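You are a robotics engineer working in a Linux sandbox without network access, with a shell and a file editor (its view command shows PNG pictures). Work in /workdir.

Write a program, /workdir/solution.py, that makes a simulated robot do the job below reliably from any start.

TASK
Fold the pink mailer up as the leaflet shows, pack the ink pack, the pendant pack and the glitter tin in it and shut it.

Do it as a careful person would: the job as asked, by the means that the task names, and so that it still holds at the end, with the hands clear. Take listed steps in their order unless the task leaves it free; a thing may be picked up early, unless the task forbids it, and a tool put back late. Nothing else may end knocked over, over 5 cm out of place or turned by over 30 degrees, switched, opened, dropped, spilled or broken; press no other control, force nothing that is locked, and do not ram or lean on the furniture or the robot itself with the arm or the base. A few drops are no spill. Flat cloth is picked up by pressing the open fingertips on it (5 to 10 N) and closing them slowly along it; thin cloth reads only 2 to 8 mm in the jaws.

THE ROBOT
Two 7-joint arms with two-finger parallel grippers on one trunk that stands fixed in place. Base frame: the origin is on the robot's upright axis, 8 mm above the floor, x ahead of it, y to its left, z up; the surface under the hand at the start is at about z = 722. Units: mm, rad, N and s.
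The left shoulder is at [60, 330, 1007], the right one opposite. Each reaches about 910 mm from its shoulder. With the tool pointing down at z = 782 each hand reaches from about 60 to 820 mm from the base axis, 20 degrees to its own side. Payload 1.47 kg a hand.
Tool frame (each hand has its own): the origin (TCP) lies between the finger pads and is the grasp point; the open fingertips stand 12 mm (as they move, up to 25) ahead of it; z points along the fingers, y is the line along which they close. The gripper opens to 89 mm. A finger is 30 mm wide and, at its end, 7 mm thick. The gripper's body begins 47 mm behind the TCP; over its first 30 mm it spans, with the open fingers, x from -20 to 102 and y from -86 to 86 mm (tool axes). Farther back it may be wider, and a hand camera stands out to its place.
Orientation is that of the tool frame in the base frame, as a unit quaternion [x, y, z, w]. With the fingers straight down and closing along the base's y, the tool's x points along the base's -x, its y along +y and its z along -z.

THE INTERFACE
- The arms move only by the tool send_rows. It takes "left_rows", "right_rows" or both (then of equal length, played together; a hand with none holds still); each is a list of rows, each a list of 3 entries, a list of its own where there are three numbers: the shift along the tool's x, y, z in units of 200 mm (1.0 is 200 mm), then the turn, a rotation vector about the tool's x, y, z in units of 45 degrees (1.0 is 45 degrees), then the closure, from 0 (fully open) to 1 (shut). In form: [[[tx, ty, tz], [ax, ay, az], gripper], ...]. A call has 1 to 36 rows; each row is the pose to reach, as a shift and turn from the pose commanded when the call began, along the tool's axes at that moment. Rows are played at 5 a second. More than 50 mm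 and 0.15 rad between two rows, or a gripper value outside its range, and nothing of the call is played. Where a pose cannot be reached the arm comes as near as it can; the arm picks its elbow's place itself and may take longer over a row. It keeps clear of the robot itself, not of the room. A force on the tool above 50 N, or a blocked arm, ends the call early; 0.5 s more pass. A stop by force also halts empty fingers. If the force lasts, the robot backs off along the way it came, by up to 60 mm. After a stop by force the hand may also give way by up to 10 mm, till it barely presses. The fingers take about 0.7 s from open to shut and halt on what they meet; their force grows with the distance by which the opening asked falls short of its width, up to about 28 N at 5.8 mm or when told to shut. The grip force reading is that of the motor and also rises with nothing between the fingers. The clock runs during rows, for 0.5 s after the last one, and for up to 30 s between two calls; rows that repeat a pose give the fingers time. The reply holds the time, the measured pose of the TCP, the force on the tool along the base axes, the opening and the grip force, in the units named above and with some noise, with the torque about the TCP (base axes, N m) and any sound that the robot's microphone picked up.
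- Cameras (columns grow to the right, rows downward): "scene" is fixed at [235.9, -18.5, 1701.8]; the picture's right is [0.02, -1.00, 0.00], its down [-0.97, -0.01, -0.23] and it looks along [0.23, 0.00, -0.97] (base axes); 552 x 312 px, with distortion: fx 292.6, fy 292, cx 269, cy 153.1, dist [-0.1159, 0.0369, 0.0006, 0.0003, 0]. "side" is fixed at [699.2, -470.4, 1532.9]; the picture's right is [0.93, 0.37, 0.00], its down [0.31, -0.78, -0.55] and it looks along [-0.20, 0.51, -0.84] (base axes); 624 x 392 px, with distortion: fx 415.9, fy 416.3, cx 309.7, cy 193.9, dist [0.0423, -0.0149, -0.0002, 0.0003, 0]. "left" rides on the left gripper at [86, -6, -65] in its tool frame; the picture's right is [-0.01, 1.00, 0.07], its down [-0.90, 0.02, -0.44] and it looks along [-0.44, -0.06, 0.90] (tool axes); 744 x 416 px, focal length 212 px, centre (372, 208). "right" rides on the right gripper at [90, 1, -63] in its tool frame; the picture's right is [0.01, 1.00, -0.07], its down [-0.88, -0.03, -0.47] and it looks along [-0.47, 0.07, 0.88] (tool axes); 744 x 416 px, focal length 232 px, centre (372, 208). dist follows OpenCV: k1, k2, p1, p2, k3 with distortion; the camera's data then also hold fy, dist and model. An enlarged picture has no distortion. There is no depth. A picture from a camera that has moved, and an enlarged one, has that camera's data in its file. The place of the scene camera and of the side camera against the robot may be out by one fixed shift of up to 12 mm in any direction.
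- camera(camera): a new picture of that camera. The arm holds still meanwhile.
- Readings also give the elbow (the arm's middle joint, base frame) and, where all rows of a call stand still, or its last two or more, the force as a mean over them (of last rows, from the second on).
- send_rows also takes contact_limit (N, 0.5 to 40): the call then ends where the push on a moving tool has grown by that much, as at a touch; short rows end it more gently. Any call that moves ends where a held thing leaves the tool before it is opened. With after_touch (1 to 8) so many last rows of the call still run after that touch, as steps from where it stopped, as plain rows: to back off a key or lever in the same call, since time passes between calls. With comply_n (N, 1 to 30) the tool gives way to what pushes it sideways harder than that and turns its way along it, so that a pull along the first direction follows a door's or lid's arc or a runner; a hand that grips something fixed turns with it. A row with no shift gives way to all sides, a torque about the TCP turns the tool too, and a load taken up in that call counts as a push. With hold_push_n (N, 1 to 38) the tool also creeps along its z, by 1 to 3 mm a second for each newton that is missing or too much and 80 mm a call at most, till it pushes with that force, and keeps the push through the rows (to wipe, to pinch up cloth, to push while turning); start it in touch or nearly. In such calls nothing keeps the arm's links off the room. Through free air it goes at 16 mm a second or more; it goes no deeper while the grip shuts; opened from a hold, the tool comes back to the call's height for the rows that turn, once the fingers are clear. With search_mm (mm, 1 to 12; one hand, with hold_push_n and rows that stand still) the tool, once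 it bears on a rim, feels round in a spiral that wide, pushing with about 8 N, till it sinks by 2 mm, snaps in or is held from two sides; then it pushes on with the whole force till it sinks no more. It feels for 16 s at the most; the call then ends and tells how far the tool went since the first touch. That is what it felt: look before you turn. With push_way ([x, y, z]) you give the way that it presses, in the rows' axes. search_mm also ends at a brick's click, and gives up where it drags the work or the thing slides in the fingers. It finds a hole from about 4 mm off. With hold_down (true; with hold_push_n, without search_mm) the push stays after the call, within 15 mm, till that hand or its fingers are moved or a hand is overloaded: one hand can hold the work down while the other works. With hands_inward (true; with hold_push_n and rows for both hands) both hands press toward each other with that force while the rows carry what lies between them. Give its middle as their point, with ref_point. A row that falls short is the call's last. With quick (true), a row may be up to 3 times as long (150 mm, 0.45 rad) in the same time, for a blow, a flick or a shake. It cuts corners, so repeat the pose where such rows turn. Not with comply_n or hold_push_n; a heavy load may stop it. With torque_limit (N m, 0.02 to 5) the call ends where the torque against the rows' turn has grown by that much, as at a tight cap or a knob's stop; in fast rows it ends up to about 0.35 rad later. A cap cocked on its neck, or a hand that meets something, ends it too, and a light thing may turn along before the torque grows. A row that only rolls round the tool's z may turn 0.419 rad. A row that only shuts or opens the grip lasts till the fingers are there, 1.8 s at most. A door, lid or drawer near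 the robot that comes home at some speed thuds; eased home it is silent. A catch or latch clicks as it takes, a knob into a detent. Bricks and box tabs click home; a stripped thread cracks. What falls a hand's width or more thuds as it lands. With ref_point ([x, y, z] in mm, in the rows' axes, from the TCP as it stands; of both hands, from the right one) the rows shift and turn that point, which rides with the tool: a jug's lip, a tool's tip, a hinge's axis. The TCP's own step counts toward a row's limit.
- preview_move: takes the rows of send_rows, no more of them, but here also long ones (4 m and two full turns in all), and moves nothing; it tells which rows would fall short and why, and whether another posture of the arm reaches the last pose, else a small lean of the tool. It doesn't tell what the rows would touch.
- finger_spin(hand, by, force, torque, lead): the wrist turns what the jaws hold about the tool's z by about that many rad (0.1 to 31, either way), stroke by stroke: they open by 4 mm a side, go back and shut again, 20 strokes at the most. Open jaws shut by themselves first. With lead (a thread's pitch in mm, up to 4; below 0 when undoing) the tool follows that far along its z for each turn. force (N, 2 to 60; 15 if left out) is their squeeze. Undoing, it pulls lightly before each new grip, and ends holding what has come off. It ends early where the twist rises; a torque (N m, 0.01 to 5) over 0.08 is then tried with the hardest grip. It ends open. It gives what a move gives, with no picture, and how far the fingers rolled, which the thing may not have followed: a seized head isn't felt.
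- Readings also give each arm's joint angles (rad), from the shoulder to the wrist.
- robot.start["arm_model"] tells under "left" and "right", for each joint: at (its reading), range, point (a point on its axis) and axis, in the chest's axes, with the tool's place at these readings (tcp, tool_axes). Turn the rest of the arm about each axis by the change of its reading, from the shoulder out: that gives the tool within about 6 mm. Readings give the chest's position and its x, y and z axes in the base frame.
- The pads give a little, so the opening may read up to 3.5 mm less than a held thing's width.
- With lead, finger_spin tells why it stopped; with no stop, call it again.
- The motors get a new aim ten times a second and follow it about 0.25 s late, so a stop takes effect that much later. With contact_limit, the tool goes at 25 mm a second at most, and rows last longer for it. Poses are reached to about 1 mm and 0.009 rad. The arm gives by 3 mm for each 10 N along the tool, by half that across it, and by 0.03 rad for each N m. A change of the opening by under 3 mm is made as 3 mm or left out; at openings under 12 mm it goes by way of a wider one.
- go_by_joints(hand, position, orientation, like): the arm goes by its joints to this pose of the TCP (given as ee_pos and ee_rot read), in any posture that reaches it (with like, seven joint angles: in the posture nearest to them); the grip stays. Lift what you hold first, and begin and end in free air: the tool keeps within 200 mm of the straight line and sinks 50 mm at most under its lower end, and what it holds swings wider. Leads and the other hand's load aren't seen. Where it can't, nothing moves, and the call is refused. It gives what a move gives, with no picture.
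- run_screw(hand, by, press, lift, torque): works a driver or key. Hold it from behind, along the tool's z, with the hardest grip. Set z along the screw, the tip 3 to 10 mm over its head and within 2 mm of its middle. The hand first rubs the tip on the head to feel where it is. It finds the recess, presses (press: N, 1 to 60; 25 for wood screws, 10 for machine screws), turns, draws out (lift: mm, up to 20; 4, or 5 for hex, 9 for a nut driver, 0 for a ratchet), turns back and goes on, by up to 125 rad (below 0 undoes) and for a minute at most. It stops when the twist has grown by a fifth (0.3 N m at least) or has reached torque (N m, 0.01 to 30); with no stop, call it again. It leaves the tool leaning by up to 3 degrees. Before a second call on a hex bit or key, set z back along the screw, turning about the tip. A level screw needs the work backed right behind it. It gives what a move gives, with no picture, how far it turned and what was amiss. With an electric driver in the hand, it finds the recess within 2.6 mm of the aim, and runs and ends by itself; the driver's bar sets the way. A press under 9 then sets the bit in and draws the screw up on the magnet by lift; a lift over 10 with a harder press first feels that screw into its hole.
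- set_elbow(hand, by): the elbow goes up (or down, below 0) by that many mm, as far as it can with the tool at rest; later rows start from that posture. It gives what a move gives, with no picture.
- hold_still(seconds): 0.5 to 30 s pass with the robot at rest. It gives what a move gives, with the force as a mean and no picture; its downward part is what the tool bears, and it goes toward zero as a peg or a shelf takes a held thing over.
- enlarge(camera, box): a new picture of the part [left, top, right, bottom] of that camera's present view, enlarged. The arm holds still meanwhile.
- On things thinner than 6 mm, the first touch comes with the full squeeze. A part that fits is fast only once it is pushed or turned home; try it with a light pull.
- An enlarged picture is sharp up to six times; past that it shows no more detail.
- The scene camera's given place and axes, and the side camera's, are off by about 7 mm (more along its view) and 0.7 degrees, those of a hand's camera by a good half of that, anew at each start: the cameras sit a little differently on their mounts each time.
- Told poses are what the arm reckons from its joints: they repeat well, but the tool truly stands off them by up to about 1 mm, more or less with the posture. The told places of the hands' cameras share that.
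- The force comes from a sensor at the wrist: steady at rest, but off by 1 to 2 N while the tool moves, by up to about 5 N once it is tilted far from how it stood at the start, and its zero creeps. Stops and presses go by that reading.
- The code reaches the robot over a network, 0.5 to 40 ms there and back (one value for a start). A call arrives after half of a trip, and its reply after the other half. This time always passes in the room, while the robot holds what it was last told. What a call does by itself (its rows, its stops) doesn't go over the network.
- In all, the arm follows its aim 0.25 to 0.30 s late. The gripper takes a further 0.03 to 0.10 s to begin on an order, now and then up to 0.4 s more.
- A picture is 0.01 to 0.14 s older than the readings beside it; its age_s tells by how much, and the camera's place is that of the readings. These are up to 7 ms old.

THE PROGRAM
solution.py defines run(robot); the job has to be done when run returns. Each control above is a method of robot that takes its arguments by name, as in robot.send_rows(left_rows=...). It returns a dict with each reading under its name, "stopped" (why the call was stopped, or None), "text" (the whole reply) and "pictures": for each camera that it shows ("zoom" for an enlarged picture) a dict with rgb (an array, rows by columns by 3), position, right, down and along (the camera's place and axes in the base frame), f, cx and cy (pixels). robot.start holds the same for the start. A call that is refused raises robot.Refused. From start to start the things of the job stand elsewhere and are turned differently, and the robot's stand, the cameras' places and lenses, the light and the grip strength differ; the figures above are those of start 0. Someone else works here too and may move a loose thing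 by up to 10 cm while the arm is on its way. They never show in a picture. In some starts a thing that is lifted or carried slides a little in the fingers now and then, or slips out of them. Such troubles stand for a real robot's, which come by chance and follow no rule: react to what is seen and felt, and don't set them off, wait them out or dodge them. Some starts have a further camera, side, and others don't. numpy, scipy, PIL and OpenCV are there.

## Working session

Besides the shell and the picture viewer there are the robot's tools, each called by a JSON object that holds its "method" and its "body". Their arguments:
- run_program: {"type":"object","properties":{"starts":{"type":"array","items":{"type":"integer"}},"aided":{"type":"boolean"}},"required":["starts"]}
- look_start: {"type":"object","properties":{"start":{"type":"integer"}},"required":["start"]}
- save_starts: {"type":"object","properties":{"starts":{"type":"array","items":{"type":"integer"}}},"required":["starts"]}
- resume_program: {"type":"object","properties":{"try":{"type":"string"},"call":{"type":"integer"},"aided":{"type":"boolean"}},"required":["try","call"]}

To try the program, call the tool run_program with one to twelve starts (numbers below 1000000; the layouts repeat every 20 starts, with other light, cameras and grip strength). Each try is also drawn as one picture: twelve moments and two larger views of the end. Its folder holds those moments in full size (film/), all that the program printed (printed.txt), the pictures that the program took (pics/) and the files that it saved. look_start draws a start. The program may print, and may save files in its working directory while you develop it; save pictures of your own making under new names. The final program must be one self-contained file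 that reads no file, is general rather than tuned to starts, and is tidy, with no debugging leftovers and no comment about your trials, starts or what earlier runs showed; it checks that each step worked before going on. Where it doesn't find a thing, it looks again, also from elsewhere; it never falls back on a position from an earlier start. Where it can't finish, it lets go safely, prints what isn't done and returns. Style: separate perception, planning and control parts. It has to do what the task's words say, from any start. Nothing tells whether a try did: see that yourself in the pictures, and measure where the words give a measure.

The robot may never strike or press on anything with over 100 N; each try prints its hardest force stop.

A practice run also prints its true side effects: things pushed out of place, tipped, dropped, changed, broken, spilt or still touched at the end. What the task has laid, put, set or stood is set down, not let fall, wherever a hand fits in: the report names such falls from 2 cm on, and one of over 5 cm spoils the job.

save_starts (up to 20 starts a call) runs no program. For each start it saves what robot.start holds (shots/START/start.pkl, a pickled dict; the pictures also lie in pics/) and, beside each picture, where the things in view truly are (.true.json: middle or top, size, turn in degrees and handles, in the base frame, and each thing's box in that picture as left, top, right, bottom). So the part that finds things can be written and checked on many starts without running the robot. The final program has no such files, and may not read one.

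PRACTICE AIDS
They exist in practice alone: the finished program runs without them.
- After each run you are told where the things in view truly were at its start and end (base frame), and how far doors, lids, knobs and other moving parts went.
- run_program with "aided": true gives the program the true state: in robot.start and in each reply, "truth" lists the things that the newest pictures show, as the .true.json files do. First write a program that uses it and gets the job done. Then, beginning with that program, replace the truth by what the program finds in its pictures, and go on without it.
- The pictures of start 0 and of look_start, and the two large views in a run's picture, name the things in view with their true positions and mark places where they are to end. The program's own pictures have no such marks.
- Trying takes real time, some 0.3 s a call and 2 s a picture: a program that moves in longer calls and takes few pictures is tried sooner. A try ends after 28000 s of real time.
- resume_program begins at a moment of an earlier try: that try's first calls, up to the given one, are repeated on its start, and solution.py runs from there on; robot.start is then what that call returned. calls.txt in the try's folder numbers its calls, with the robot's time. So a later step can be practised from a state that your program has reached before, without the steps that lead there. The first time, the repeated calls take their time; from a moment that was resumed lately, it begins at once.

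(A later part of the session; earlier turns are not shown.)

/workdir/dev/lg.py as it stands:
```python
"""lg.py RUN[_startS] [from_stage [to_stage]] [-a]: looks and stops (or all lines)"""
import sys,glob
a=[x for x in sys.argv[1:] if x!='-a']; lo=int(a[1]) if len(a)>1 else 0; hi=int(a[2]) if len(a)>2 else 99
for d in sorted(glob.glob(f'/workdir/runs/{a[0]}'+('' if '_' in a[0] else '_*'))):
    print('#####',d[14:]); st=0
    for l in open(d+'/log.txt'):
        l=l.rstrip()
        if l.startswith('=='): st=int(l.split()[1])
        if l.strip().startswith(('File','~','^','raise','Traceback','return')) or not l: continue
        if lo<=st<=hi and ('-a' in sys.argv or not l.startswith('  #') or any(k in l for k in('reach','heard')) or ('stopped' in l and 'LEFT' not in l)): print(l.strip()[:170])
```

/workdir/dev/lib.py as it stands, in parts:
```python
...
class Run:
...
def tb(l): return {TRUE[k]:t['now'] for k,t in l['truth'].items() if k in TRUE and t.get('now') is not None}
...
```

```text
truly, at the start (base frame, mm): pink mailer middle [420.0, 79.0, 729.0], turned -124.0 degrees; ink pack middle [449.0, -224.0, 736.0], turned 21.0 degrees; pink mailer inside top [424.0, 77.0, 730.0], turned -124.0 degrees; pendant pack middle [739.0, 175.0, 735.0], turned -66.0 degrees; glitter tin middle [655.0, 209.0, 736.0], turned 89.0 degrees; pink mailer right lid wing middle [522.0, -146.0, 729.0], turned to 0.0 degrees (shut 90.0, open 0.0); pink mailer tuck flap middle [676.0, -97.0, 729.0], turned to -0.0 degrees (shut 90.0, open 0.0); pink mailer lid middle [593.0, -40.0, 729.0], turned to -0.0 degrees (shut 90.0, open 0.0); pink mailer right back ear middle [426.0, -98.0, 729.0], turned to 0.0 degrees (shut 90.0, open 0.0); pink mailer back wall middle [507.0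, 19.0, 729.0], turned to -0.0 degrees (shut 90.0, open 0.0); mailer leaflet middle [847.0, -114.0, 860.0], turned -89.0 degrees; pink mailer left front ear middle [415.0, 255.0, 729.0], turned to -0.0 degrees (shut 90.0, open 0.0); pink mailer left outer wall middle [504.0, 200.0, 729.0], turned to 0.0 degrees (shut 90.0, open 0.0); pink mailer front wall middle [333.0, 138.0, 729.0], turned to 0.0 degrees (shut 90.0, open 0.0); pink mailer left wall top middle [525.0, 231.0, 729.0], turned to 0.0 degrees (shut 90.0, open 0.0); pink mailer right outer wall middle [337.0, -43.0, 729.0], turned to 0.0 degrees (shut 90.0, open 0.0)
truly, at the end (base frame, mm): pink mailer middle [426.0, 82.0, 729.0], turned -126.0 degrees; ink pack middle [449.0, -224.0, 736.0], turned 21.0 degrees; pink mailer inside top [429.0, 80.0, 730.0], turned -126.0 degrees; pendant pack middle [739.0, 175.0, 735.0], turned -66.0 degrees; glitter tin middle [655.0, 209.0, 736.0], turned 89.0 degrees; pink mailer left front ear middle [449.0, 204.0, 771.0], turned to 84.3 degrees (shut 90.0, open 0.0); pink mailer left inner wall middle [539.0, 240.0, 800.0], turned to 3.3 degrees (shut 90.0, open 0.0); pink mailer left wall top middle [526.0, 221.0, 771.0], turned to 11.1 degrees (shut 90.0, open 0.0); pink mailer front wall middle [358.0, 130.0, 761.0], turned to 69.8 degrees (shut 90.0, open 0.0); pink mailer left outer wall middle [508.0, 196.0, 749.0], turned to 35.9 degrees (shut 90.0, open 0.0); pink mailer left back ear middle [542.0, 139.0, 774.0], turned to 82.7 degrees (shut 90.0, open 0.0); pink mailer right inner wall middle [297.0, -98.0, 729.0], turned to -0.1 degrees (shut 90.0, open 0.0); pink mailer left lid wing middle [619.0, 101.0, 847.0], turned to 0.1 degrees (shut 90.0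, open 0.0); pink mailer right wall top middle [318.0, -68.0, 729.0], turned to -0.1 degrees (shut 90.0, open 0.0); pink mailer back wall middle [499.0, 30.0, 758.0], turned to 58.1 degrees (shut 90.0, open 0.0); pink mailer right lid wing middle [470.0, -107.0, 847.0], turned to 1.2 degrees (shut 90.0, open 0.0)
truly, parts that move: pink mailer right lid wing turns from 90 (shut) to 0 (open) degrees: 0 at the start, 0 to 1.5 on the way, 1.2 at the end; pink mailer tuck flap turns from 90 (shut) to 0 (open) degrees: -0 at the start, -0 to -0 on the way, -0 at the end; pink mailer lid turns from 90 (shut) to 0 (open) degrees: -0 at the start, -0.1 to 1.2 on the way, 0.5 at the end; pink mailer right back ear turns from 90 (shut) to 0 (open) degrees: 0 at the start, -11 to 79.6 on the way, 79.1 at the end; pink mailer back wall turns from 90 (shut) to 0 (open) degrees: -0 at the start, -0 to 143.3 on the way, 58.1 at the end; pink mailer left front ear turns from 90 (shut) to 0 (open) degrees: -0 at the start, -8.8 to 89.3 on the way, 84.3 at the end; pink mailer left outer wall turns from 90 (shut) to 0 (open) degrees: 0 at the start, 0 to 83.8 on the way, 35.9 at the end; pink mailer front wall turns from 90 (shut) to 0 (open) degrees: 0 at the start, 0 to 140 on the way, 69.8 at the end
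Stopped while raising the side walls: right hand out of reach, approached as far as the arm can: row 1 (row 1: the arm would meet the robot's body; short by 12.0 mm and 0.035 rad).
Not done: raising the side walls, locking the first side wall, locking the second side wall, packing the things, bending the flap and the wings, shutting the lid

start 59: the program ran to its end; ended at 541 s after 408 calls; force stops 0; side effects: none; picture: runs/046_start59/film.png
truly, at the start (base frame, mm): pink mailer middle [446.0, -35.0, 736.0], turned -88.0 degrees; ink pack middle [499.0, -387.0, 743.0], turned 1.0 degrees; pink mailer inside top [450.0, -34.0, 738.0], turned -88.0 degrees; pendant pack middle [751.0, 112.0, 743.0], turned 158.0 degrees; glitter tin middle [629.0, 166.0, 743.0], turned -111.0 degrees; pink mailer left outer wall middle [442.0, 113.0, 736.0], turned to 0.0 degrees (shut 90.0, open 0.0); pink mailer left wall top middle [441.0, 150.0, 736.0], turned to 0.0 degrees (shut 90.0, open 0.0); pink mailer left inner wall middle [439.0, 187.0, 736.0], turned to 0.0 degrees (shut 90.0, open 0.0); pink mailer left back ear middle [546.0, 111.0, 736.0], turned to 0.0 degrees (shut 90.0, open 0.0); pink mailer left front ear middle [338.0, 105.0, 736.0], turned to -0.0 degrees (shut 90.0, open 0.0); pink mailer right outer wall middle [450.0, -182.0, 736.0], turned to 0.0 degrees (shut 90.0, open 0.0); pink mailer right wall top middle [451.0, -219.0, 736.0], turned to 0.0 degrees (shut 90.0, open 0.0); pink mailer right inner wall middle [452.0, -256.0, 736.0], turned to 0.0 degrees (shut 90.0, open 0.0); pink mailer right front ear middle [346.0, -180.0, 736.0], turned to -0.0 degrees (shut 90.0, open 0.0); pink mailer right back ear middle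 [554.0, -174.0, 736.0], turned to 0.0 degrees (shut 90.0, open 0.0); pink mailer back wall middle [552.0, -31.0, 736.0], turned to -0.0 degrees (shut 90.0, open 0.0)
truly, at the end (base frame, mm): pink mailer middle [491.0, -28.0, 736.0], turned -87.0 degrees; ink pack middle [487.0, -65.0, 746.0], turned 3.0 degrees; pink mailer inside top [495.0, -28.0, 738.0], turned -87.0 degrees; pendant pack middle [520.0, 9.0, 746.0], turned -177.0 degrees; glitter tin middle [461.0, 8.0, 746.0], turned -48.0 degrees; pink mailer left wall top middle [485.0, 82.0, 805.0], turned to 85.9 degrees (shut 90.0, open 0.0); pink mailer right wall top middle [498.0, -138.0, 804.0], turned to 89.6 degrees (shut 90.0, open 0.0); pink mailer left outer wall middle [485.0, 85.0, 771.0], turned to 89.6 degrees (shut 90.0, open 0.0); pink mailer left inner wall middle [485.0, 78.0, 771.0], turned to 93.5 degrees (shut 90.0, open 0.0); pink mailer right outer wall middle [498.0, -141.0, 771.0], turned to 89.6 degrees (shut 90.0, open 0.0); pink mailer left lid wing middle [485.0, 69.0, 777.0], turned to 100.4 degrees (shut 90.0, open 0.0); pink mailer left front ear middle [446.0, 80.0, 770.0], turned to 89.6 degrees (shut 90.0, open 0.0); pink mailer left back ear middle [523.0, 84.0, 769.0], turned to 89.6 degrees (shut 90.0, open 0.0); pink mailer right front ear middle [459.0, -140.0, 770.0], turned to 89.6 degrees (shut 90.0, open 0.0); pink mailer right inner wall middle [498.0, -134.0, 771.0], turned to 89.8 degrees (shut 90.0, open 0.0); pink mailer right lid wing middle [497.0, -126.0, 777.0], turned to 99.1 degrees (shut 90.0, open 0.0)
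truly, parts that move: pink mailer left outer wall turns from 90 (shut) to 0 (open) degrees: 0 at the start, 0 to 90.4 on the way, 89.6 at the end; pink mailer left wall top turns from 90 (shut) to 0 (open) degrees: 0 at the start, 0 to 86.1 on the way, 85.9 at the end; pink mailer left inner wall turns from 90 (shut) to 0 (open) degrees: 0 at the start, 0 to 109.3 on the way, 93.5 at the end; pink mailer left back ear turns from 90 (shut) to 0 (open) degrees: 0 at the start, -9.2 to 91.6 on the way, 89.6 at the end; pink mailer left front ear turns from 90 (shut) to 0 (open) degrees: -0 at the start, -12.8 to 90 on the way, 89.6 at the end; pink mailer right outer wall turns from 90 (shut) to 0 (open) degrees: 0 at the start, 0 to 90.4 on the way, 89.6 at the end; pink mailer right wall top turns from 90 (shut) to 0 (open) degrees: 0 at the start, -0.2 to 89.7 on the way, 89.6 at the end; pink mailer right inner wall turns from 90 (shut) to 0 (open) degrees: 0 at the start, 0 to 109 on the way, 89.8 at the end
The mailer is folded, packed and shut.

start 45: the program ran to its end; ended at 553 s after 404 calls; force stops 0; side effects: none; picture: runs/046_start45/film.png
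truly, at the start (base frame, mm): pink mailer middle [405.0, -71.0, 737.0], turned -91.0 degrees; ink pack middle [552.0, -334.0, 744.0], turned -53.0 degrees; pink mailer inside top [409.0, -71.0, 738.0], turned -91.0 degrees; pendant pack middle [633.0, 235.0, 744.0], turned 128.0 degrees; glitter tin middle [505.0, 194.0, 744.0], turned -177.0 degrees; pink mailer right back ear middle [508.0, -214.0, 737.0], turned to 0.0 degrees (shut 90.0, open 0.0); pink mailer right wall top middle [403.0, -255.0, 737.0], turned to 0.0 degrees (shut 90.0, open 0.0); pink mailer right outer wall middle [403.0, -218.0, 737.0], turned to 0.0 degrees (shut 90.0, open 0.0); pink mailer right inner wall middle [403.0, -292.0, 737.0], turned to 0.0 degrees (shut 90.0, open 0.0); pink mailer left inner wall middle [407.0, 151.0, 737.0], turned to 0.0 degrees (shut 90.0, open 0.0); pink mailer left wall top middle [406.0, 114.0, 737.0], turned to 0.0 degrees (shut 90.0, open 0.0); pink mailer left outer wall middle [406.0, 77.0, 737.0], turned to 0.0 degrees (shut 90.0, open 0.0); pink mailer left back ear middle [510.0, 71.0, 737.0], turned to 0.0 degrees (shut 90.0, open 0.0); pink mailer right lid wing middle [615.0, -200.0, 737.0], turned to 0.0 degrees (shut 90.0, open 0.0); pink mailer right front ear middle [299.0, -212.0, 737.0], turned to -0.0 degrees (shut 90.0, open 0.0); pink mailer left front ear middle [302.0, 73.0, 737.0], turned to -0.0 degrees (shut 90.0, open 0.0)
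truly, at the end (base frame, mm): pink mailer middle [447.0, -65.0, 737.0], turned -86.0 degrees; ink pack middle [441.0, -100.0, 747.0], turned -176.0 degrees; pink mailer inside top [451.0, -65.0, 738.0], turned -86.0 degrees; pendant pack middle [473.0, -29.0, 747.0], turned -176.0 degrees; glitter tin middle [415.0, -30.0, 747.0], turned -144.0 degrees; pink mailer left wall top middle [440.0, 45.0, 805.0], turned to 88.2 degrees (shut 90.0, open 0.0); pink mailer right wall top middle [454.0, -175.0, 805.0], turned to 94.3 degrees (shut 90.0, open 0.0); pink mailer left outer wall middle [439.0, 49.0, 771.0], turned to 89.6 degrees (shut 90.0, open 0.0); pink mailer right outer wall middle [454.0, -178.0, 771.0], turned to 89.6 degrees (shut 90.0, open 0.0); pink mailer left inner wall middle [440.0, 41.0, 772.0], turned to 91.2 degrees (shut 90.0, open 0.0); pink mailer left lid wing middle [440.0, 34.0, 777.0], turned to 97.4 degrees (shut 90.0, open 0.0); pink mailer left front ear middle [400.0, 43.0, 770.0], turned to 89.6 degrees (shut 90.0, open 0.0); pink mailer right front ear middle [414.0, -177.0, 770.0], turned to 89.6 degrees (shut 90.0, open 0.0); pink mailer right inner wall middle [453.0, -171.0, 771.0], turned to 85.1 degrees (shut 90.0, open 0.0); pink mailer right lid wing middle [452.0, -163.0, 777.0], turned to 97.6 degrees (shut 90.0, open 0.0); pink mailer left back ear middle [478.0, 48.0, 769.0], turned to 89.6 degrees (shut 90.0, open 0.0)
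truly, parts that move: pink mailer right back ear turns from 90 (shut) to 0 (open) degrees: 0 at the start, -10 to 92 on the way, 89.6 at the end; pink mailer right wall top turns from 90 (shut) to 0 (open) degrees: 0 at the start, -0.2 to 97.4 on the way, 94.3 at the end; pink mailer right outer wall turns from 90 (shut) to 0 (open) degrees: 0 at the start, -0.1 to 90.4 on the way, 89.6 at the end; pink mailer right inner wall turns from 90 (shut) to 0 (open) degrees: 0 at the start, 0 to 106.4 on the way, 85.1 at the end; pink mailer left inner wall turns from 90 (shut) to 0 (open) degrees: 0 at the start, 0 to 109.3 on the way, 91.2 at the end; pink mailer left wall top turns from 90 (shut) to 0 (open) degrees: 0 at the start, 0 to 90.1 on the way, 88.2 at the end; pink mailer left outer wall turns from 90 (shut) to 0 (open) degrees: 0 at the start, 0 to 90.4 on the way, 89.6 at the end; pink mailer left back ear turns from 90 (shut) to 0 (open) degrees: 0 at the start, -10 to 90 on the way, 89.6 at the end
The mailer is folded, packed and shut.

start 55: the program ran to its end; ended at 584 s after 437 calls; force stops 0; side effects: none; picture: runs/046_start55/film.png
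truly, at the start (base frame, mm): pink mailer middle [459.0, -84.0, 725.0], turned -69.0 degrees; ink pack middle [740.0, -228.0, 732.0], turned 148.0 degrees; pink mailer inside top [463.0, -83.0, 726.0], turned -69.0 degrees; pendant pack middle [733.0, 229.0, 732.0], turned 35.0 degrees; glitter tin middle [501.0, 207.0, 731.0], turned 138.0 degrees; pink mailer left inner wall middle [378.0, 122.0, 725.0], turned to 0.0 degrees (shut 90.0, open 0.0); pink mailer left wall top middle [392.0, 88.0, 725.0], turned to 0.0 degrees (shut 90.0, open 0.0); pink mailer left back ear middle [504.0, 86.0, 725.0], turned to 0.0 degrees (shut 90.0, open 0.0); pink mailer left outer wall middle [405.0, 53.0, 725.0], turned to 0.0 degrees (shut 90.0, open 0.0); pink mailer right front ear middle [414.0, -255.0, 725.0], turned to -0.0 degrees (shut 90.0, open 0.0); pink mailer front wall middle [361.0, -123.0, 725.0], turned to 0.0 degrees (shut 90.0, open 0.0); pink mailer right outer wall middle [513.0, -222.0, 725.0], turned to 0.0 degrees (shut 90.0, open 0.0); pink mailer right wall top middle [526.0, -256.0, 725.0], turned to 0.0 degrees (shut 90.0, open 0.0); pink mailer left lid wing middle [609.0, 112.0, 725.0], turned to 0.0 degrees (shut 90.0, open 0.0); pink mailer left front ear middle [310.0, 10.0, 725.0], turned to -0.0 degrees (shut 90.0, open 0.0); pink mailer right inner wall middle [540.0, -291.0, 725.0], turned to 0.0 degrees (shut 90.0, open 0.0)
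truly, at the end (base frame, mm): pink mailer middle [465.0, -84.0, 725.0], turned -86.0 degrees; ink pack middle [464.0, -120.0, 735.0], turned -176.0 degrees; pink mailer inside top [469.0, -84.0, 726.0], turned -86.0 degrees; pendant pack middle [490.0, -45.0, 735.0], turned 95.0 degrees; glitter tin middle [432.0, -48.0, 734.0], turned -172.0 degrees; pink mailer left wall top middle [457.0, 26.0, 793.0], turned to 87.1 degrees (shut 90.0, open 0.0); pink mailer right wall top middle [473.0, -194.0, 793.0], turned to 91.0 degrees (shut 90.0, open 0.0); pink mailer left outer wall middle [457.0, 29.0, 759.0], turned to 89.6 degrees (shut 90.0, open 0.0); pink mailer left inner wall middle [457.0, 22.0, 760.0], turned to 92.3 degrees (shut 90.0, open 0.0); pink mailer left lid wing middle [457.0, 15.0, 765.0], turned to 96.6 degrees (shut 90.0, open 0.0); pink mailer right outer wall middle [473.0, -197.0, 759.0], turned to 89.6 degrees (shut 90.0, open 0.0); pink mailer left front ear middle [418.0, 23.0, 758.0], turned to 89.6 degrees (shut 90.0, open 0.0); pink mailer right front ear middle [434.0, -196.0, 758.0], turned to 89.6 degrees (shut 90.0, open 0.0); pink mailer left back ear middle [495.0, 29.0, 757.0], turned to 89.6 degrees (shut 90.0, open 0.0); pink mailer right inner wall middle [473.0, -190.0, 759.0], turned to 88.3 degrees (shut 90.0, open 0.0); pink mailer right lid wing middle [471.0, -182.0, 765.0], turned to 98.1 degrees (shut 90.0, open 0.0)
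truly, parts that move: pink mailer left inner wall turns from 90 (shut) to 0 (open) degrees: 0 at the start, 0 to 109.5 on the way, 92.3 at the end; pink mailer left wall top turns from 90 (shut) to 0 (open) degrees: 0 at the start, 0 to 88.3 on the way, 87.1 at the end; pink mailer left back ear turns from 90 (shut) to 0 (open) degrees: 0 at the start, -10.6 to 90 on the way, 89.6 at the end; pink mailer left outer wall turns from 90 (shut) to 0 (open) degrees: 0 at the start, 0 to 90.4 on the way, 89.6 at the end; pink mailer right front ear turns from 90 (shut) to 0 (open) degrees: -0 at the start, -8.8 to 90 on the way, 89.6 at the end; pink mailer front wall turns from 90 (shut) to 0 (open) degrees: 0 at the start, 0 to 140 on the way, 89.2 at the end; pink mailer right outer wall turns from 90 (shut) to 0 (open) degrees: 0 at the start, -0.1 to 90.4 on the way, 89.6 at the end; pink mailer right wall top turns from 90 (shut) to 0 (open) degrees: 0 at the start, -0.2 to 91.8 on the way, 91 at the end
The mailer is folded, packed and shut.
```

```bash
cd /workdir; grep -c "heard" runs/04[36]*/log.txt | tr '\n' ' ' | sed 's/runs.//g; s/.log.txt//g'; echo; grep -h "heard" runs/04[36]*/log.txt | sed 's/.*heard/heard/' | sort | uniq -c; python3 dev/lg.py 046_start56 7 8 -a | cut -c1-140 | head -64
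```

```text
043_start10:2 043_start2:2 043_start4:2 043_start5:2 043_start6:2 043_start7:2 043_start8:2 043_start9:2 046_start41:2 046_start43:2 046_start45:2 046_start51:2 046_start52:0 046_start53:2 046_start54:2 046_start55:2 046_start56:1 046_start57:2 046_start58:0 046_start59:2 
     35 heard: click, click
##### 046_start56
== 7 locking the second side wall call 202 t=291.4 first=left
#205 LOOK lock_second_side c0.79 369,-3,723 -0.9 err 1.5,1.0 0.1 FW=89/89 BW=92/89
#206 start_roll r 14,255,11 F -1,-1,-2
#207 start_roll r -20,117,114 F -1,-1,-1
#208 start_roll r -14,91,82 F -0,-0,-0 gap 68.0
#209 finish_roll r -23,108,18 F 0,0,0 gap 14.1
#210 pinch_side_wall r -22,110,24 F -0,3,-2 gap 3.2
#211 finish_roll r -22,110,25 F 0,0,0 gap 12.8
#212 finish_roll r -3,110,26 F 1,1,0 gap 12.8
#213 finish_roll r -2,110,26 F 1,0,0 gap 9.9
#214 finish_roll r -2,111,10 e 0.7,0.7,5.3 F -1,-1,22 gap 9.9
#215 finish_roll r -3,110,27 F 1,0,0 gap 35.2
#216 pinch_side_wall r -20,109,25 e 1.7,-0.5,0.8 F 5,0,0 gap 2.9 oF -4,2,3
#217 finish_roll r -22,110,24 F 0,0,0 gap 12.8
#218 finish_roll r -4,110,26 F 1,0,0 gap 12.8
#219 finish_roll r -4,110,26 F 1,0,0 gap 9.9
#220 finish_roll r -3,111,10 e 0.2,0.7,5.3 F -4,-0,26 gap 9.9
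#221 finish_roll r -3,110,26 F 0,0,0 gap 35.2
#222 pinch_side_wall r -20,109,25 e 1.8,-0.1,1.3 F 4,0,0 gap 2.9 oF -4,2,3
#223 finish_roll r -22,111,25 F 1,0,0 gap 12.8
#224 finish_roll r -3,110,26 F 0,0,0 gap 12.8
#225 finish_roll r -3,109,25 F 1,0,0 gap 9.9
#226 finish_roll r -3,110,10 e -0.0,0.2,5.3 F -5,0,26 gap 9.9
#227 finish_roll r -3,110,26 F 0,1,0 gap 35.2
#230 LOOK finish_roll c0.81 370,-3,723 -0.7 err 1.5,0.9 0.3 ROW=91/9 RWT=90/32 RIW=90/1
#231 lock_second_side l -16,110,33 F 0,1,-0 gap 34.4
#231 lock_second_side r -16,110,34 F 0,0,0 gap 35.2
#232 lock_second_side l -10,240,191 F -0,0,0 gap 34.4
#232 lock_second_side r -10,240,190 F 1,0,-0 gap 35.2
#235 LOOK lock_second_side c0.65 369,-4,723 -0.8 err 1.3,-0.4 0.2 LOW=89/90 ROW=93/9 RWT=90/32 RIW=90/1
== 8 packing the things call 235 t=341.7 first=left
#236 find_things l -10,240,190 F 0,0,-0
#236 find_things r -10,240,190 F 0,0,0
#239 LOOK find_things c0.58 370,-4,723 -0.7 err 2.2,0.1 0.3 RBE=90/66 RWT=90/32 RIW=90/1
SPOT 240 scene3 ink pack 0.04 err 4.2,1.6 -2
SPOT 240 scene3 pendant pack 0.05 err -0.8,-1.4 -3
SPOT 240 scene3 glitter tin 0.28 err -506.8,-131.4 -5
#243 find_things l 110,290,199 F 0,1,-0
#243 find_things r 111,290,199 F 1,0,1
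SPOT 240 scene6 ink pack 0.91 err 1.2,1.6 -2
SPOT 240 scene6 pendant pack 0.96 err -0.8,1.6 -3
SPOT 240 scene6 glitter tin 0.97 err 0.2,0.6 -5
#247 find_things l -10,240,190 F 0,-0,0
#247 find_things r -10,241,190 F 0,0,0
#248 pick_up r 287,229,60 F -0,0,-0
SPOT 249 right1 ink pack 0.86 err -0.8,1.6 1
#250 pick_up r 286,230,28 F 1,0,0 gap 71.2
SPOT 251 right1 ink pack 0.84 err -0.8,1.6 1
#252 pick_up r 286,231,4 F 0,0,0 gap 71.2
#253 pick_up r 286,231,6 F 0,-0,0 gap 46.1
#254 pick_up r 285,231,33 F 0,0,-1 gap 46.1
#255 pick_up r 170,245,33 F 0,0,-0 gap 46.1
#256 bring_alongside r -20,215,33 F 0,1,-1 gap 46.1
#260 LOOK bring_alongside c0.55 341,28,723 -20.8 err 0.4,-0.6 0.2 RBE=90/66 ROW=90/10 RWT=90/33 RIW=90/3
SPOT 261 right1 ink pack 0.01 err -62.8,51.8 -14
#262 bring_alongside r 94,228,6 e -0.1,-0.4,3.7 F 0,0,0 gap 46.1 TOUCH
#263 bring_alongside r 94,228,6 F 0,-0,0 gap 52.0
#264 bring_alongside r 93,229,46 F 0,0,0 gap 52.0
#265 pack r -11,240,190 F 1,0,0
#266 find_things l -10,240,190 F 0,-0,-0
#266 find_things r -9,240,190 F 0,1,0
#269 LOOK find_things c0.51 342,32,723 -22.5 err 1.7,0.3 -0.5 RBE=90/66 RWT=90/29 RIW=90/2
SPOT 270 scene3 ink pack 0.61 err -1.4,0.8 1
```

```bash
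cd /workdir; python3 dev/lg.py 046_start52 -a | cut -c1-170 | head; python3 dev/lg.py 046_start54 8 8 -a | cut -c1-170; tail -3 runs/046_start54/q.txt;  python3 dev/lg.py 046_start58 5 5 -a | cut -c1-170 | tail -22; tail -12 runs/046_start58/q.txt
```

```text
##### 046_start52
== 0 finding the blank call 0 t=0.0 first=left
#5 find_blank l -10,240,240 F -0,-0,0 q7=175 el 294,156,945  left hand out of reach, approached as far as the arm can: row 13 (row 13: joint 7 at its end (1 is at the sho
#5 find_blank r -10,240,239 F 0,1,0  left hand out of reach, approached as far as the arm can: row 13 (row 13: joint 7 at its end (1 is at the shoulder); short by 0.0 mm 
#7 find_blank l -10,240,240 F -0,-0,0 q7=175 el 294,156,945  left hand out of reach, approached as far as the arm can: row 1 (row 1: joint 7 at its end (1 is at the shoul
#7 find_blank r -10,240,240 F 0,1,0  left hand out of reach, approached as far as the arm can: row 1 (row 1: joint 7 at its end (1 is at the shoulder); short by 0.0 mm an
#9 find_blank l -10,240,240 F -0,-0,0 q7=175 el 299,166,940  left hand out of reach, approached as far as the arm can: row 1 (row 1: joint 7 at its end (1 is at the shoul
#9 find_blank r -10,240,240 F 0,1,0  left hand out of reach, approached as far as the arm can: row 1 (row 1: joint 7 at its end (1 is at the shoulder); short by 0.0 mm an
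#10 find_blank l -10,240,240 F -0,-0,0 q7=175 el 299,166,940  left hand out of reach, approached as far as the arm can: row 1 (row 1: joint 7 at its end (1 is at the shou
#10 find_blank r -10,240,240 F 0,1,0  left hand out of reach, approached as far as the arm can: row 1 (row 1: joint 7 at its end (1 is at the shoulder); short by 0.0 mm a
##### 046_start54
== 8 packing the things call 224 t=318.4 first=right
#225 find_things r -9,260,340 F -1,-0,0 gap 34.4
like=[*self.rig.robot.start[f"{self.name}_joint angles"][:6], 0.5])
s.n+=1; r=getattr(s.r,name)(**k)
Refused: it found no way there; nothing moved
#227  l -8,242,190 F 1,-0,0 gap 46.4
#228  l -36,242,296 F 0,0,-0 gap 46.8
#229  r -9,260,340 F -1,-0,-0 gap 46.4
#231  r -10,260,408 e -0.2,-0.1,-42.1 F -1,0,0 gap 46.4  right hand out of reach, approached as far as the arm can: row 6 (row 6: joint 5, 6 at its end (1 is at the shoul
#233  r -10,260,409 e -0.2,-0.1,-41.3 F -1,-0,-0 gap 46.4  right hand out of reach, approached as far as the arm can: row 1 (row 1: joint 5, 6 at its end (1 is at the sho
#235  r -9,260,410 e 0.0,0.8,-40.3 F -1,-0,0 gap 46.4  right hand out of reach, approached as far as the arm can: row 1 (row 1: joint 5, 6 at its end (1 is at the shoulde
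#236  r -10,261,411 e -0.7,1.2,-39.3 F -1,0,0 gap 46.4  right hand out of reach, approached as far as the arm can: row 1 (row 1: joint 5, 6 at its end (1 is at the should
234  0.485 -0.757 -0.218 2.51 -0.22 1.127 0.264 2.192 -0.082 -1.775 1.459 3.056 -1.658 -2.627
235  0.485 -0.757 -0.218 2.51 -0.22 1.127 0.264 2.192 -0.082 -1.775 1.459 3.058 -1.658 -2.627
236  0.485 -0.757 -0.218 2.51 -0.22 1.127 0.264 2.094 -0.075 -1.682 1.464 3.061 -1.653 -2.63
#158 LOOK leave_front_wall c0.85 416,79,727 -34.1 err -0.0,0.4 -0.1 FW=70/70 BW=59 LOW=43/37
#159 raise_side_walls r -10,239,189 F 0,-1,0 gap 44.1
#160 grip_front_wall l -89,46,38 F 0,1,0 gap 44.4
#161 grip_front_wall l -71,45,38 e 0.5,-0.4,2.4 F -2,-0,8 gap 2.7
#164 LOOK grip_front_wall c0.88 416,80,727 -34.0 err -1.2,0.2 -0.0 FW=90/90 BW=58/58 LOW=43/36
#165 crease_side r 15,296,90 F 1,-1,0 oF -2,-0,7
#166 crease_side l -71,50,56 F 0,0,1 gap 2.7
#168 crease_side r 15,294,58 e 0.6,38.2,47.5 F 1,-0,0  right hand out of reach, approached as far as the arm can: row 2 (row 2: the arm would meet the robot's body; short
#170 crease_side r 15,293,58 e 0.6,38.1,47.5 F 1,-0,0  right hand out of reach, approached as far as the arm can: row 1 (row 1: the arm would meet the robot's body; short
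#172 crease_side r 15,293,58 e 0.6,38.1,47.3 F 1,-1,0  right hand out of reach, approached as far as the arm can: row 1 (row 1: the arm would meet the robot's body; short
#173 crease_side r 15,293,49 e 0.6,37.9,38.2 F 1,-1,0  right hand out of reach, approached as far as the arm can: row 1 (row 1: the arm would meet the robot's body; short
y", line 876, in go
played = self.play(hands, rows[:self.ROWS], options, elbow_shifts)
try: return _f(self,hands,rows,options,es)
<run_path>.Trouble: right hand out of reach, approached as far as the arm can: row 1 (row 1: the arm would meet the robot's body; short by 12.0 mm and 0.035 rad)
#174  l -71,49,56 F 0,1,0 gap 14.7
#175  l -72,100,155 F 0,1,0 gap 14.7
#176  r 15,293,49 F 1,-1,0 gap 12.0
#178  r 15,293,49 e -34.3,-48.2,-92.7 F 1,-1,0 gap 12.0  right hand out of reach, approached as far as the arm can: row 1 (row 1: the arm would meet the robot's body; sho
#180  r 15,293,49 e -34.3,-48.2,-92.7 F 1,-1,0 gap 12.0  right hand out of reach, approached as far as the arm can: row 1 (row 1: the arm would meet the robot's body; sho
#182  r 15,293,49 e -34.3,-48.1,-92.8 F 0,-1,0 gap 12.0  right hand out of reach, approached as far as the arm can: row 1 (row 1: the arm would meet the robot's body; sho
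#183  r 49,341,142 F 1,-0,0 gap 12.0
172 crease_side 2.246 -0.206 -2.011 2.487 0.37 0.766 0.922 2.3 1.18 -1.922 3.025 1.557 1.618 -0.112
173 crease_side 2.246 -0.206 -2.011 2.487 0.37 0.766 0.922 2.279 1.147 -1.874 3.037 1.618 1.599 -0.152
174  2.246 -0.206 -2.011 2.487 0.37 0.766 0.922 2.281 1.148 -1.874 3.039 1.618 1.599 -0.152
175  2.094 0.131 -2.03 2.3 0.552 1.218 0.74 2.279 1.148 -1.874 3.037 1.618 1.599 -0.152
176  2.094 0.127 -2.028 2.3 0.55 1.216 0.742 2.281 1.148 -1.874 3.039 1.618 1.599 -0.152
177  2.094 0.127 -2.028 2.3 0.55 1.216 0.742 2.281 1.148 -1.874 3.039 1.618 1.599 -0.152
178  2.094 0.127 -2.028 2.3 0.55 1.216 0.742 2.281 1.148 -1.874 3.039 1.618 1.599 -0.152
179  2.094 0.127 -2.028 2.3 0.55 1.216 0.742 2.281 1.148 -1.874 3.039 1.618 1.599 -0.152
180  2.094 0.127 -2.028 2.3 0.55 1.216 0.742 2.281 1.148 -1.874 3.039 1.618 1.599 -0.152
181  2.094 0.127 -2.028 2.3 0.55 1.216 0.742 2.281 1.148 -1.874 3.039 1.618 1.599 -0.152
182  2.094 0.127 -2.03 2.3 0.55 1.216 0.742 2.262 1.216 -1.852 3.04 1.642 1.665 -0.147
183  2.094 0.127 -2.028 2.3 0.55 1.216 0.742 1.993 1.286 -2.306 2.92 1.117 1.911 -0.272
```

```bash
cd /workdir; python3 dev/lg.py 046_start56 4 4 | cut -c1-140;  python3 dev/lg.py 046_start56 5 6 -a | cut -c1-140; grep -h "LOOK crease_side" runs/04[36]*/log.txt | sed 's/.*err//' | cut -d' ' -f5- | tr '\n' '|'
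```

```text
##### 046_start56
== 4 folding the ears in call 103 t=141.7 first=left
#108 LOOK grip_front_wall c0.85 359,-6,723 0.6 err 1.3,0.1 0.6 FW=90/90 BW=66/66
#114 LOOK fold_back_ear c0.87 359,-8,723 0.4 err 1.3,0.3 0.4 BW=61/59 LBE=81/80
#120 LOOK fold_front_ear c0.86 359,-8,723 0.4 err 0.8,0.1 0.4 BW=61/60 LFE=85/83
#125 LOOK leave_front_wall c0.87 360,-8,723 0.4 err 0.8,-0.1 0.4 FW=72/71 BW=60
#131 LOOK grip_front_wall c0.84 362,-6,723 0.8 err 0.7,0.7 -0.2 FW=90/90 BW=59/59
#137 LOOK fold_back_ear c0.86 362,-6,723 0.8 err 1.2,1.1 -0.2 BW=59 RBE=84/83
#143 LOOK fold_front_ear c0.84 361,-5,723 0.6 err 1.2,0.6 -0.4 BW=59/58 RFE=86/82
##### 046_start56
== 5 raising the side walls call 143 t=195.8 first=left
#144 crease_side r 15,295,90 F -0,-1,-1
#145 crease_side l -71,50,56 F -1,-1,-1 gap 2.9
#146 crease_side r 14,256,11 F -1,-1,-1
#147 crease_side l -71,45,37 F -1,1,4 gap 3.2
#148 crease_side r -21,107,114 F 0,1,0
#149 crease_side r -10,241,189 F 0,1,-0
#152 LOOK crease_side c0.78 362,-3,723 0.4 err 0.9,0.2 0.4 BW=60/59 ROW=40 RWT=1/24
#153 raise_side_walls r -59,169,140 F -0,-0,-1
#154 leave_front_wall l -74,42,36 F -0,-1,-1 gap 44.0
#155 leave_front_wall l -89,70,107 F -0,-1,-1 gap 44.0
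#158 LOOK leave_front_wall c0.83 362,-2,723 0.3 err 0.4,0.8 0.3 FW=72/71 BW=59 ROW=37/24 RWT=2/24
#159 raise_side_walls l -10,240,190 F -0,-1,-1 gap 44.0
#160 grip_front_wall r -88,44,38 F -0,-0,-1 gap 44.5
#161 grip_front_wall r -70,45,38 e 1.2,0.2,2.3 F 0,-0,4 gap 2.9
#164 LOOK grip_front_wall c0.87 364,-4,723 0.2 err 0.4,0.3 0.2 FW=90/89 BW=59/58 ROW=37/22 RWT=3/24
#165 crease_side l 16,295,91 F -1,-1,-0 oF -2,-0,5
#166 crease_side r -71,50,56 F -0,-1,-1 gap 2.9
#167 crease_side l 14,255,10 F -1,-1,-1
#168 crease_side r -71,46,38 e 0.6,1.3,2.1 F -2,2,6 gap 2.9
#169 crease_side l -20,106,115 F -1,0,-2 oF -1,3,5
#170 crease_side l -10,240,190 F 0,-0,0 oF -0,1,5
#173 LOOK crease_side c0.87 367,-6,723 -0.3 err 0.9,1.4 -0.3 BW=60/59 LOW=42/37 ROW=34/20 RWT=3/24
== 6 locking the first side wall call 173 t=242.0 first=left
#174 leave_front_wall r -75,45,36 F -0,-0,-0 gap 44.0
#175 leave_front_wall r -89,70,108 F -0,-1,-1 gap 44.0
#178 LOOK leave_front_wall c0.87 367,-5,723 -0.2 err -0.2,1.6 -0.2 FW=72/71 BW=60/59 ROW=30/20 RWT=2/24
#179 lock_first_side r 0,112,71 F 0,0,-0
#180 lock_first_side r 0,112,59 e 0.2,0.2,1.9 F 0,1,5 gap 67.5
#181 lock_first_side r 1,112,55 e 0.8,0.2,-2.0 F -1,-0,6 gap 68.5
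#184 LOOK lock_first_side c0.84 368,-6,723 -0.1 err 0.5,1.0 -0.1 FW=89/89 BW=81/80 ROW=26/20 RWT=5/24
#185 start_roll l 9,237,37 F -1,-1,-1 oF -3,1,12
#186 start_roll l -21,117,114 F -1,0,-2 oF -4,1,12
#187 start_roll l -14,90,82 F -1,1,-0 gap 68.8 oF -4,0,12
#188 lock_first_side r -2,112,49 e -0.0,-0.5,-12.2 F 0,0,5 gap 67.5
#189 finish_roll l -21,104,23 e 0.9,-3.7,5.0 F -3,-1,14 gap 23.7 oF 0,0,6
#190 pinch_side_wall l -22,111,23 e 0.5,1.7,-1.4 F -1,-2,12 gap 9.6 oF 1,-0,7
#191 finish_roll l -22,114,20 e -0.0,3.8,-4.9 F 0,-2,0 gap 13.6 oF -0,-0,7  heard: click, click
#192 finish_roll l -3,111,26 F -0,2,0 gap 13.6 oF -1,1,6
#193 finish_roll l -3,112,26 e -0.3,1.9,-0.0 F -0,3,0 gap 10.4 oF -0,1,6
#194 finish_roll l -4,110,15 e -0.7,0.4,10.3 F -1,2,6 gap 10.4 TOUCH
#195 finish_roll l -3,109,26 F 0,1,-0 gap 35.2 oF -1,1,4
#198 LOOK finish_roll c0.75 370,-4,723 -0.9 err 1.7,2.1 0.1 ROW=22/9 RWT=4/23
#199 grip_side_wall l -16,110,34 F 1,-2,-0 gap 9.6 oF -1,-0,4
#200 lock_first_side r -2,115,70 e 0.4,0.4,-2.1 F -0,0,-0 gap 64.8
#201 lock_first_side r -2,114,81 F -0,0,0 gap 64.8
#202 lock_first_side r -10,240,190 F 0,-0,0
LOW=44/30 LWT=-0/21|LOW=41/22 LWT=-1/21 ROW=41/37|ROW=42/38|LOW=42/40|LOW=45/32 LWT=-0/17|LOW=45/30 LWT=-3/16 LIW=-2/5 ROW=43/41|ROW=41/40|LOW=42/40|LOW=43/38|LOW=43/36 ROW=41/41|ROW=42/40|LOW=43/40|ROW=41/40|LOW=43/40|LOW=42/40|ROW=32/25 RWT=1/26|LOW=43/38|LOW=44/36 ROW=42/40|ROW=42/40|LOW=42/40|ROW=41/41|LOW=44/39|LOW=42/40|ROW=41/40|ROW=42/39|LOW=43/38|LOW=41/29 LWT=0/18|LOW=38/23 LWT=-2/18 ROW=41/40|ROW=42/40|LOW=47/35 LWT=0/16|ROW=40 RWT=1/24|LOW=42/37 ROW=34/20 RWT=3/24|ROW=42/41|LOW=42/40|LOW=42/37|ROW=42/37|LOW=43/40|
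```

```bash
cd /workdir; cat > /tmp/z.py <<'EOF'
exec(open('/workdir/dev/lib.py').read())
rows=[]
for d in sorted(glob.glob('/workdir/runs/04[136]_*')):
    try: r=Run(d.split('/')[-1])
    except Exception as e: continue
    T={}; k=0
    for l in r.L:
        P=dict(T); T|=tb(l)
        if l['where']=='crease_side':
            h=list(l['expected'])[0].split()[0]; g=lambda T,n:T.get(f'{h} {n}',np.nan); k+=1
            rows.append((g(P,'front ear'),f"{d[14:]} {k}{h[0]} FE {g(P,'front ear'):.0f}(est {l['before'][2][h+' front ear']:.0f})>{g(T,'front ear'):.0f} BE {g(P,'back ear'):.0f}>{g(T,'back ear'):.0f} FW {P.get('front',0):.0f} OW {g(T,'outer'):.0f} WT {g(T,'ledge'):.0f}"))
    if '56' in d:
        for l in r.L[14:32]: print(l['n'],l['where'],{k[6:]:round(v) for k,v in tb(l).items() if k.startswith('right') and 'wing' not in k})
for _,s in sorted(rows): print(s)
EOF
python3 /tmp/z.py
```

```text
125 leave_front_wall {'front ear': -4, 'outer': 0, 'ledge': 0, 'inner': 0}
131 grip_front_wall {'inner': 0, 'ledge': 0, 'front ear': -4, 'outer': 0, 'back ear': -1}
137 fold_back_ear {'back ear': 83, 'ledge': 0, 'front ear': -4, 'inner': 0, 'outer': 0}
143 fold_front_ear {'front ear': 82, 'back ear': 83, 'ledge': 0, 'inner': 0, 'outer': 0}
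152 crease_side {'inner': 3, 'front ear': 84, 'ledge': 24, 'back ear': 83}
158 leave_front_wall {'inner': 3, 'front ear': 82, 'ledge': 24, 'outer': 24, 'back ear': 83}
164 grip_front_wall {'front ear': 82, 'outer': 22, 'back ear': 83, 'ledge': 24, 'inner': 3}
173 crease_side {'front ear': 82, 'outer': 20, 'back ear': 83, 'ledge': 24, 'inner': 3}
178 leave_front_wall {'front ear': 82, 'outer': 20, 'ledge': 24, 'inner': 3, 'back ear': 83}
184 lock_first_side {'back ear': 83, 'front ear': 82, 'outer': 20, 'ledge': 24, 'inner': 3}
198 finish_roll {'front ear': 73, 'back ear': 78, 'outer': 9, 'ledge': 23, 'inner': 3}
205 lock_second_side {'inner': 3}
230 finish_roll {'front ear': 84, 'outer': 9, 'back ear': 66, 'ledge': 32, 'inner': 1}
235 lock_second_side {'inner': 1, 'ledge': 32, 'back ear': 66, 'front ear': 84, 'outer': 9}
239 find_things {'inner': 1, 'ledge': 32, 'back ear': 66, 'front ear': 84}
260 bring_alongside {'inner': 3, 'ledge': 33, 'back ear': 66, 'outer': 10, 'front ear': 83}
269 find_things {'inner': 2, 'ledge': 29, 'back ear': 66, 'front ear': 82}
285 bring_alongside {'inner': 1, 'ledge': 28, 'back ear': 67, 'outer': 9, 'front ear': 82}
043_start9 2r FE 82(est 84)>84 BE 80>80 FW 90 OW 25 WT 26
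043_start2 2l FE 82(est 84)>86 BE 79>79 FW 90 OW 40 WT 1
041_start15 1r FE 82(est 83)>86 BE 83>83 FW 90 OW 40 WT 1
043_start8 1r FE 82(est 84)>86 BE 82>82 FW 90 OW 40 WT 1
046_start56 1r FE 82(est 86)>84 BE 83>83 FW 90 OW 0 WT 24
041_start0 1l FE 83(est 84)>85 BE 82>82 FW 90 OW 31 WT 17
046_start54 2r FE 83(est 84)>86 BE 80>80 FW 89 OW 40 WT 1
043_start5 1r FE 83(est 83)>86 BE 82>82 FW 89 OW 40 WT 1
046_start41 1l FE 83(est 84)>86 BE 82>82 FW 90 OW 38 WT 10
046_start41 2r FE 83(est 85)>86 BE 80>80 FW 90 OW 40 WT 1
046_start56 2l FE 83(est 85)>86 BE 79>79 FW 89 OW 37 WT 9
046_start57 2l FE 83(est 86)>86 BE 80>80 FW 90 OW 40 WT 1
043_start2 1r FE 83(est 84)>86 BE 82>82 FW 90 OW 38 WT 9
043_start9 1l FE 83(est 83)>86 BE 82>82 FW 90 OW 40 WT 1
043_start4 2r FE 83(est 85)>86 BE 80>80 FW 90 OW 41 WT 1
043_start8 2l FE 83(est 85)>86 BE 80>80 FW 90 OW 40 WT 1
046_start54 1l FE 83(est 84)>84 BE 82>82 FW 90 OW 29 WT 18
046_start43 2l FE 83(est 84)>86 BE 80>80 FW 90 OW 40 WT 1
046_start53 1r FE 83(est 86)>86 BE 83>83 FW 89 OW 39 WT 4
046_start55 1r FE 83(est 85)>86 BE 81>81 FW 90 OW 40 WT 1
043_start5 2l FE 83(est 89)>86 BE 80>80 FW 90 OW 40 WT 1
043_start6 1l FE 83(est 86)>86 BE 81>81 FW 90 OW 38 WT 9
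046_start43 1r FE 83(est 84)>86 BE 83>83 FW 90 OW 40 WT 1
043_start6 2r FE 83(est 85)>86 BE 80>80 FW 90 OW 41 WT 1
046_start51 1l FE 83(est 84)>86 BE 83>83 FW 90 OW 40 WT 1
046_start51 2r FE 83(est 84)>86 BE 80>80 FW 90 OW 40 WT 1
043_start10 1l FE 84(est 87)>85 BE 81>81 FW 90 OW 30 WT 21
041_start12 2r FE 84(est 84)>86 BE 81>81 FW 90 OW 40 WT 1
041_start12 1l FE 84(est 86)>86 BE 83>83 FW 90 OW 38 WT 8
041_start18 1l FE 84(est 85)>86 BE 81>81 FW 90 OW 40 WT 1
041_start18 2r FE 84(est 86)>87 BE 80>80 FW 90 OW 41 WT 1
043_start7 2l FE 84(est 86)>86 BE 81>81 FW 90 OW 40 WT 1
046_start45 1r FE 84(est 84)>86 BE 82>82 FW 90 OW 41 WT 1
043_start7 1r FE 84(est 86)>86 BE 81>81 FW 90 OW 40 WT 2
041_start0 2r FE 84(est 86)>86 BE 79>79 FW 90 OW 40 WT 1
046_start45 2l FE 84(est 86)>86 BE 80>80 FW 90 OW 39 WT 7
046_start55 2l FE 84(est 88)>86 BE 79>79 FW 90 OW 35 WT 16
046_start57 1r FE 84(est 86)>86 BE 82>82 FW 90 OW 41 WT 1
043_start10 2r FE 84(est 86)>86 BE 80>80 FW 90 OW 37 WT 9
046_start59 2l FE 84(est 86)>87 BE 80>80 FW 90 OW 40 WT 1
043_start4 1l FE 84(est 87)>85 BE 83>83 FW 90 OW 32 WT 17
046_start59 1r FE 84(est 87)>87 BE 82>82 FW 90 OW 37 WT 10
041_start15 2l FE 84(est 88)>85 BE 81>81 FW 90 OW 32 WT 18
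046_start58 1l FE 85(est 89)>86 BE 83>83 FW 90 OW 37 WT 11
046_start53 2l FE 85(est 88)>86 BE 80>80 FW 90 OW 38 WT 8
```

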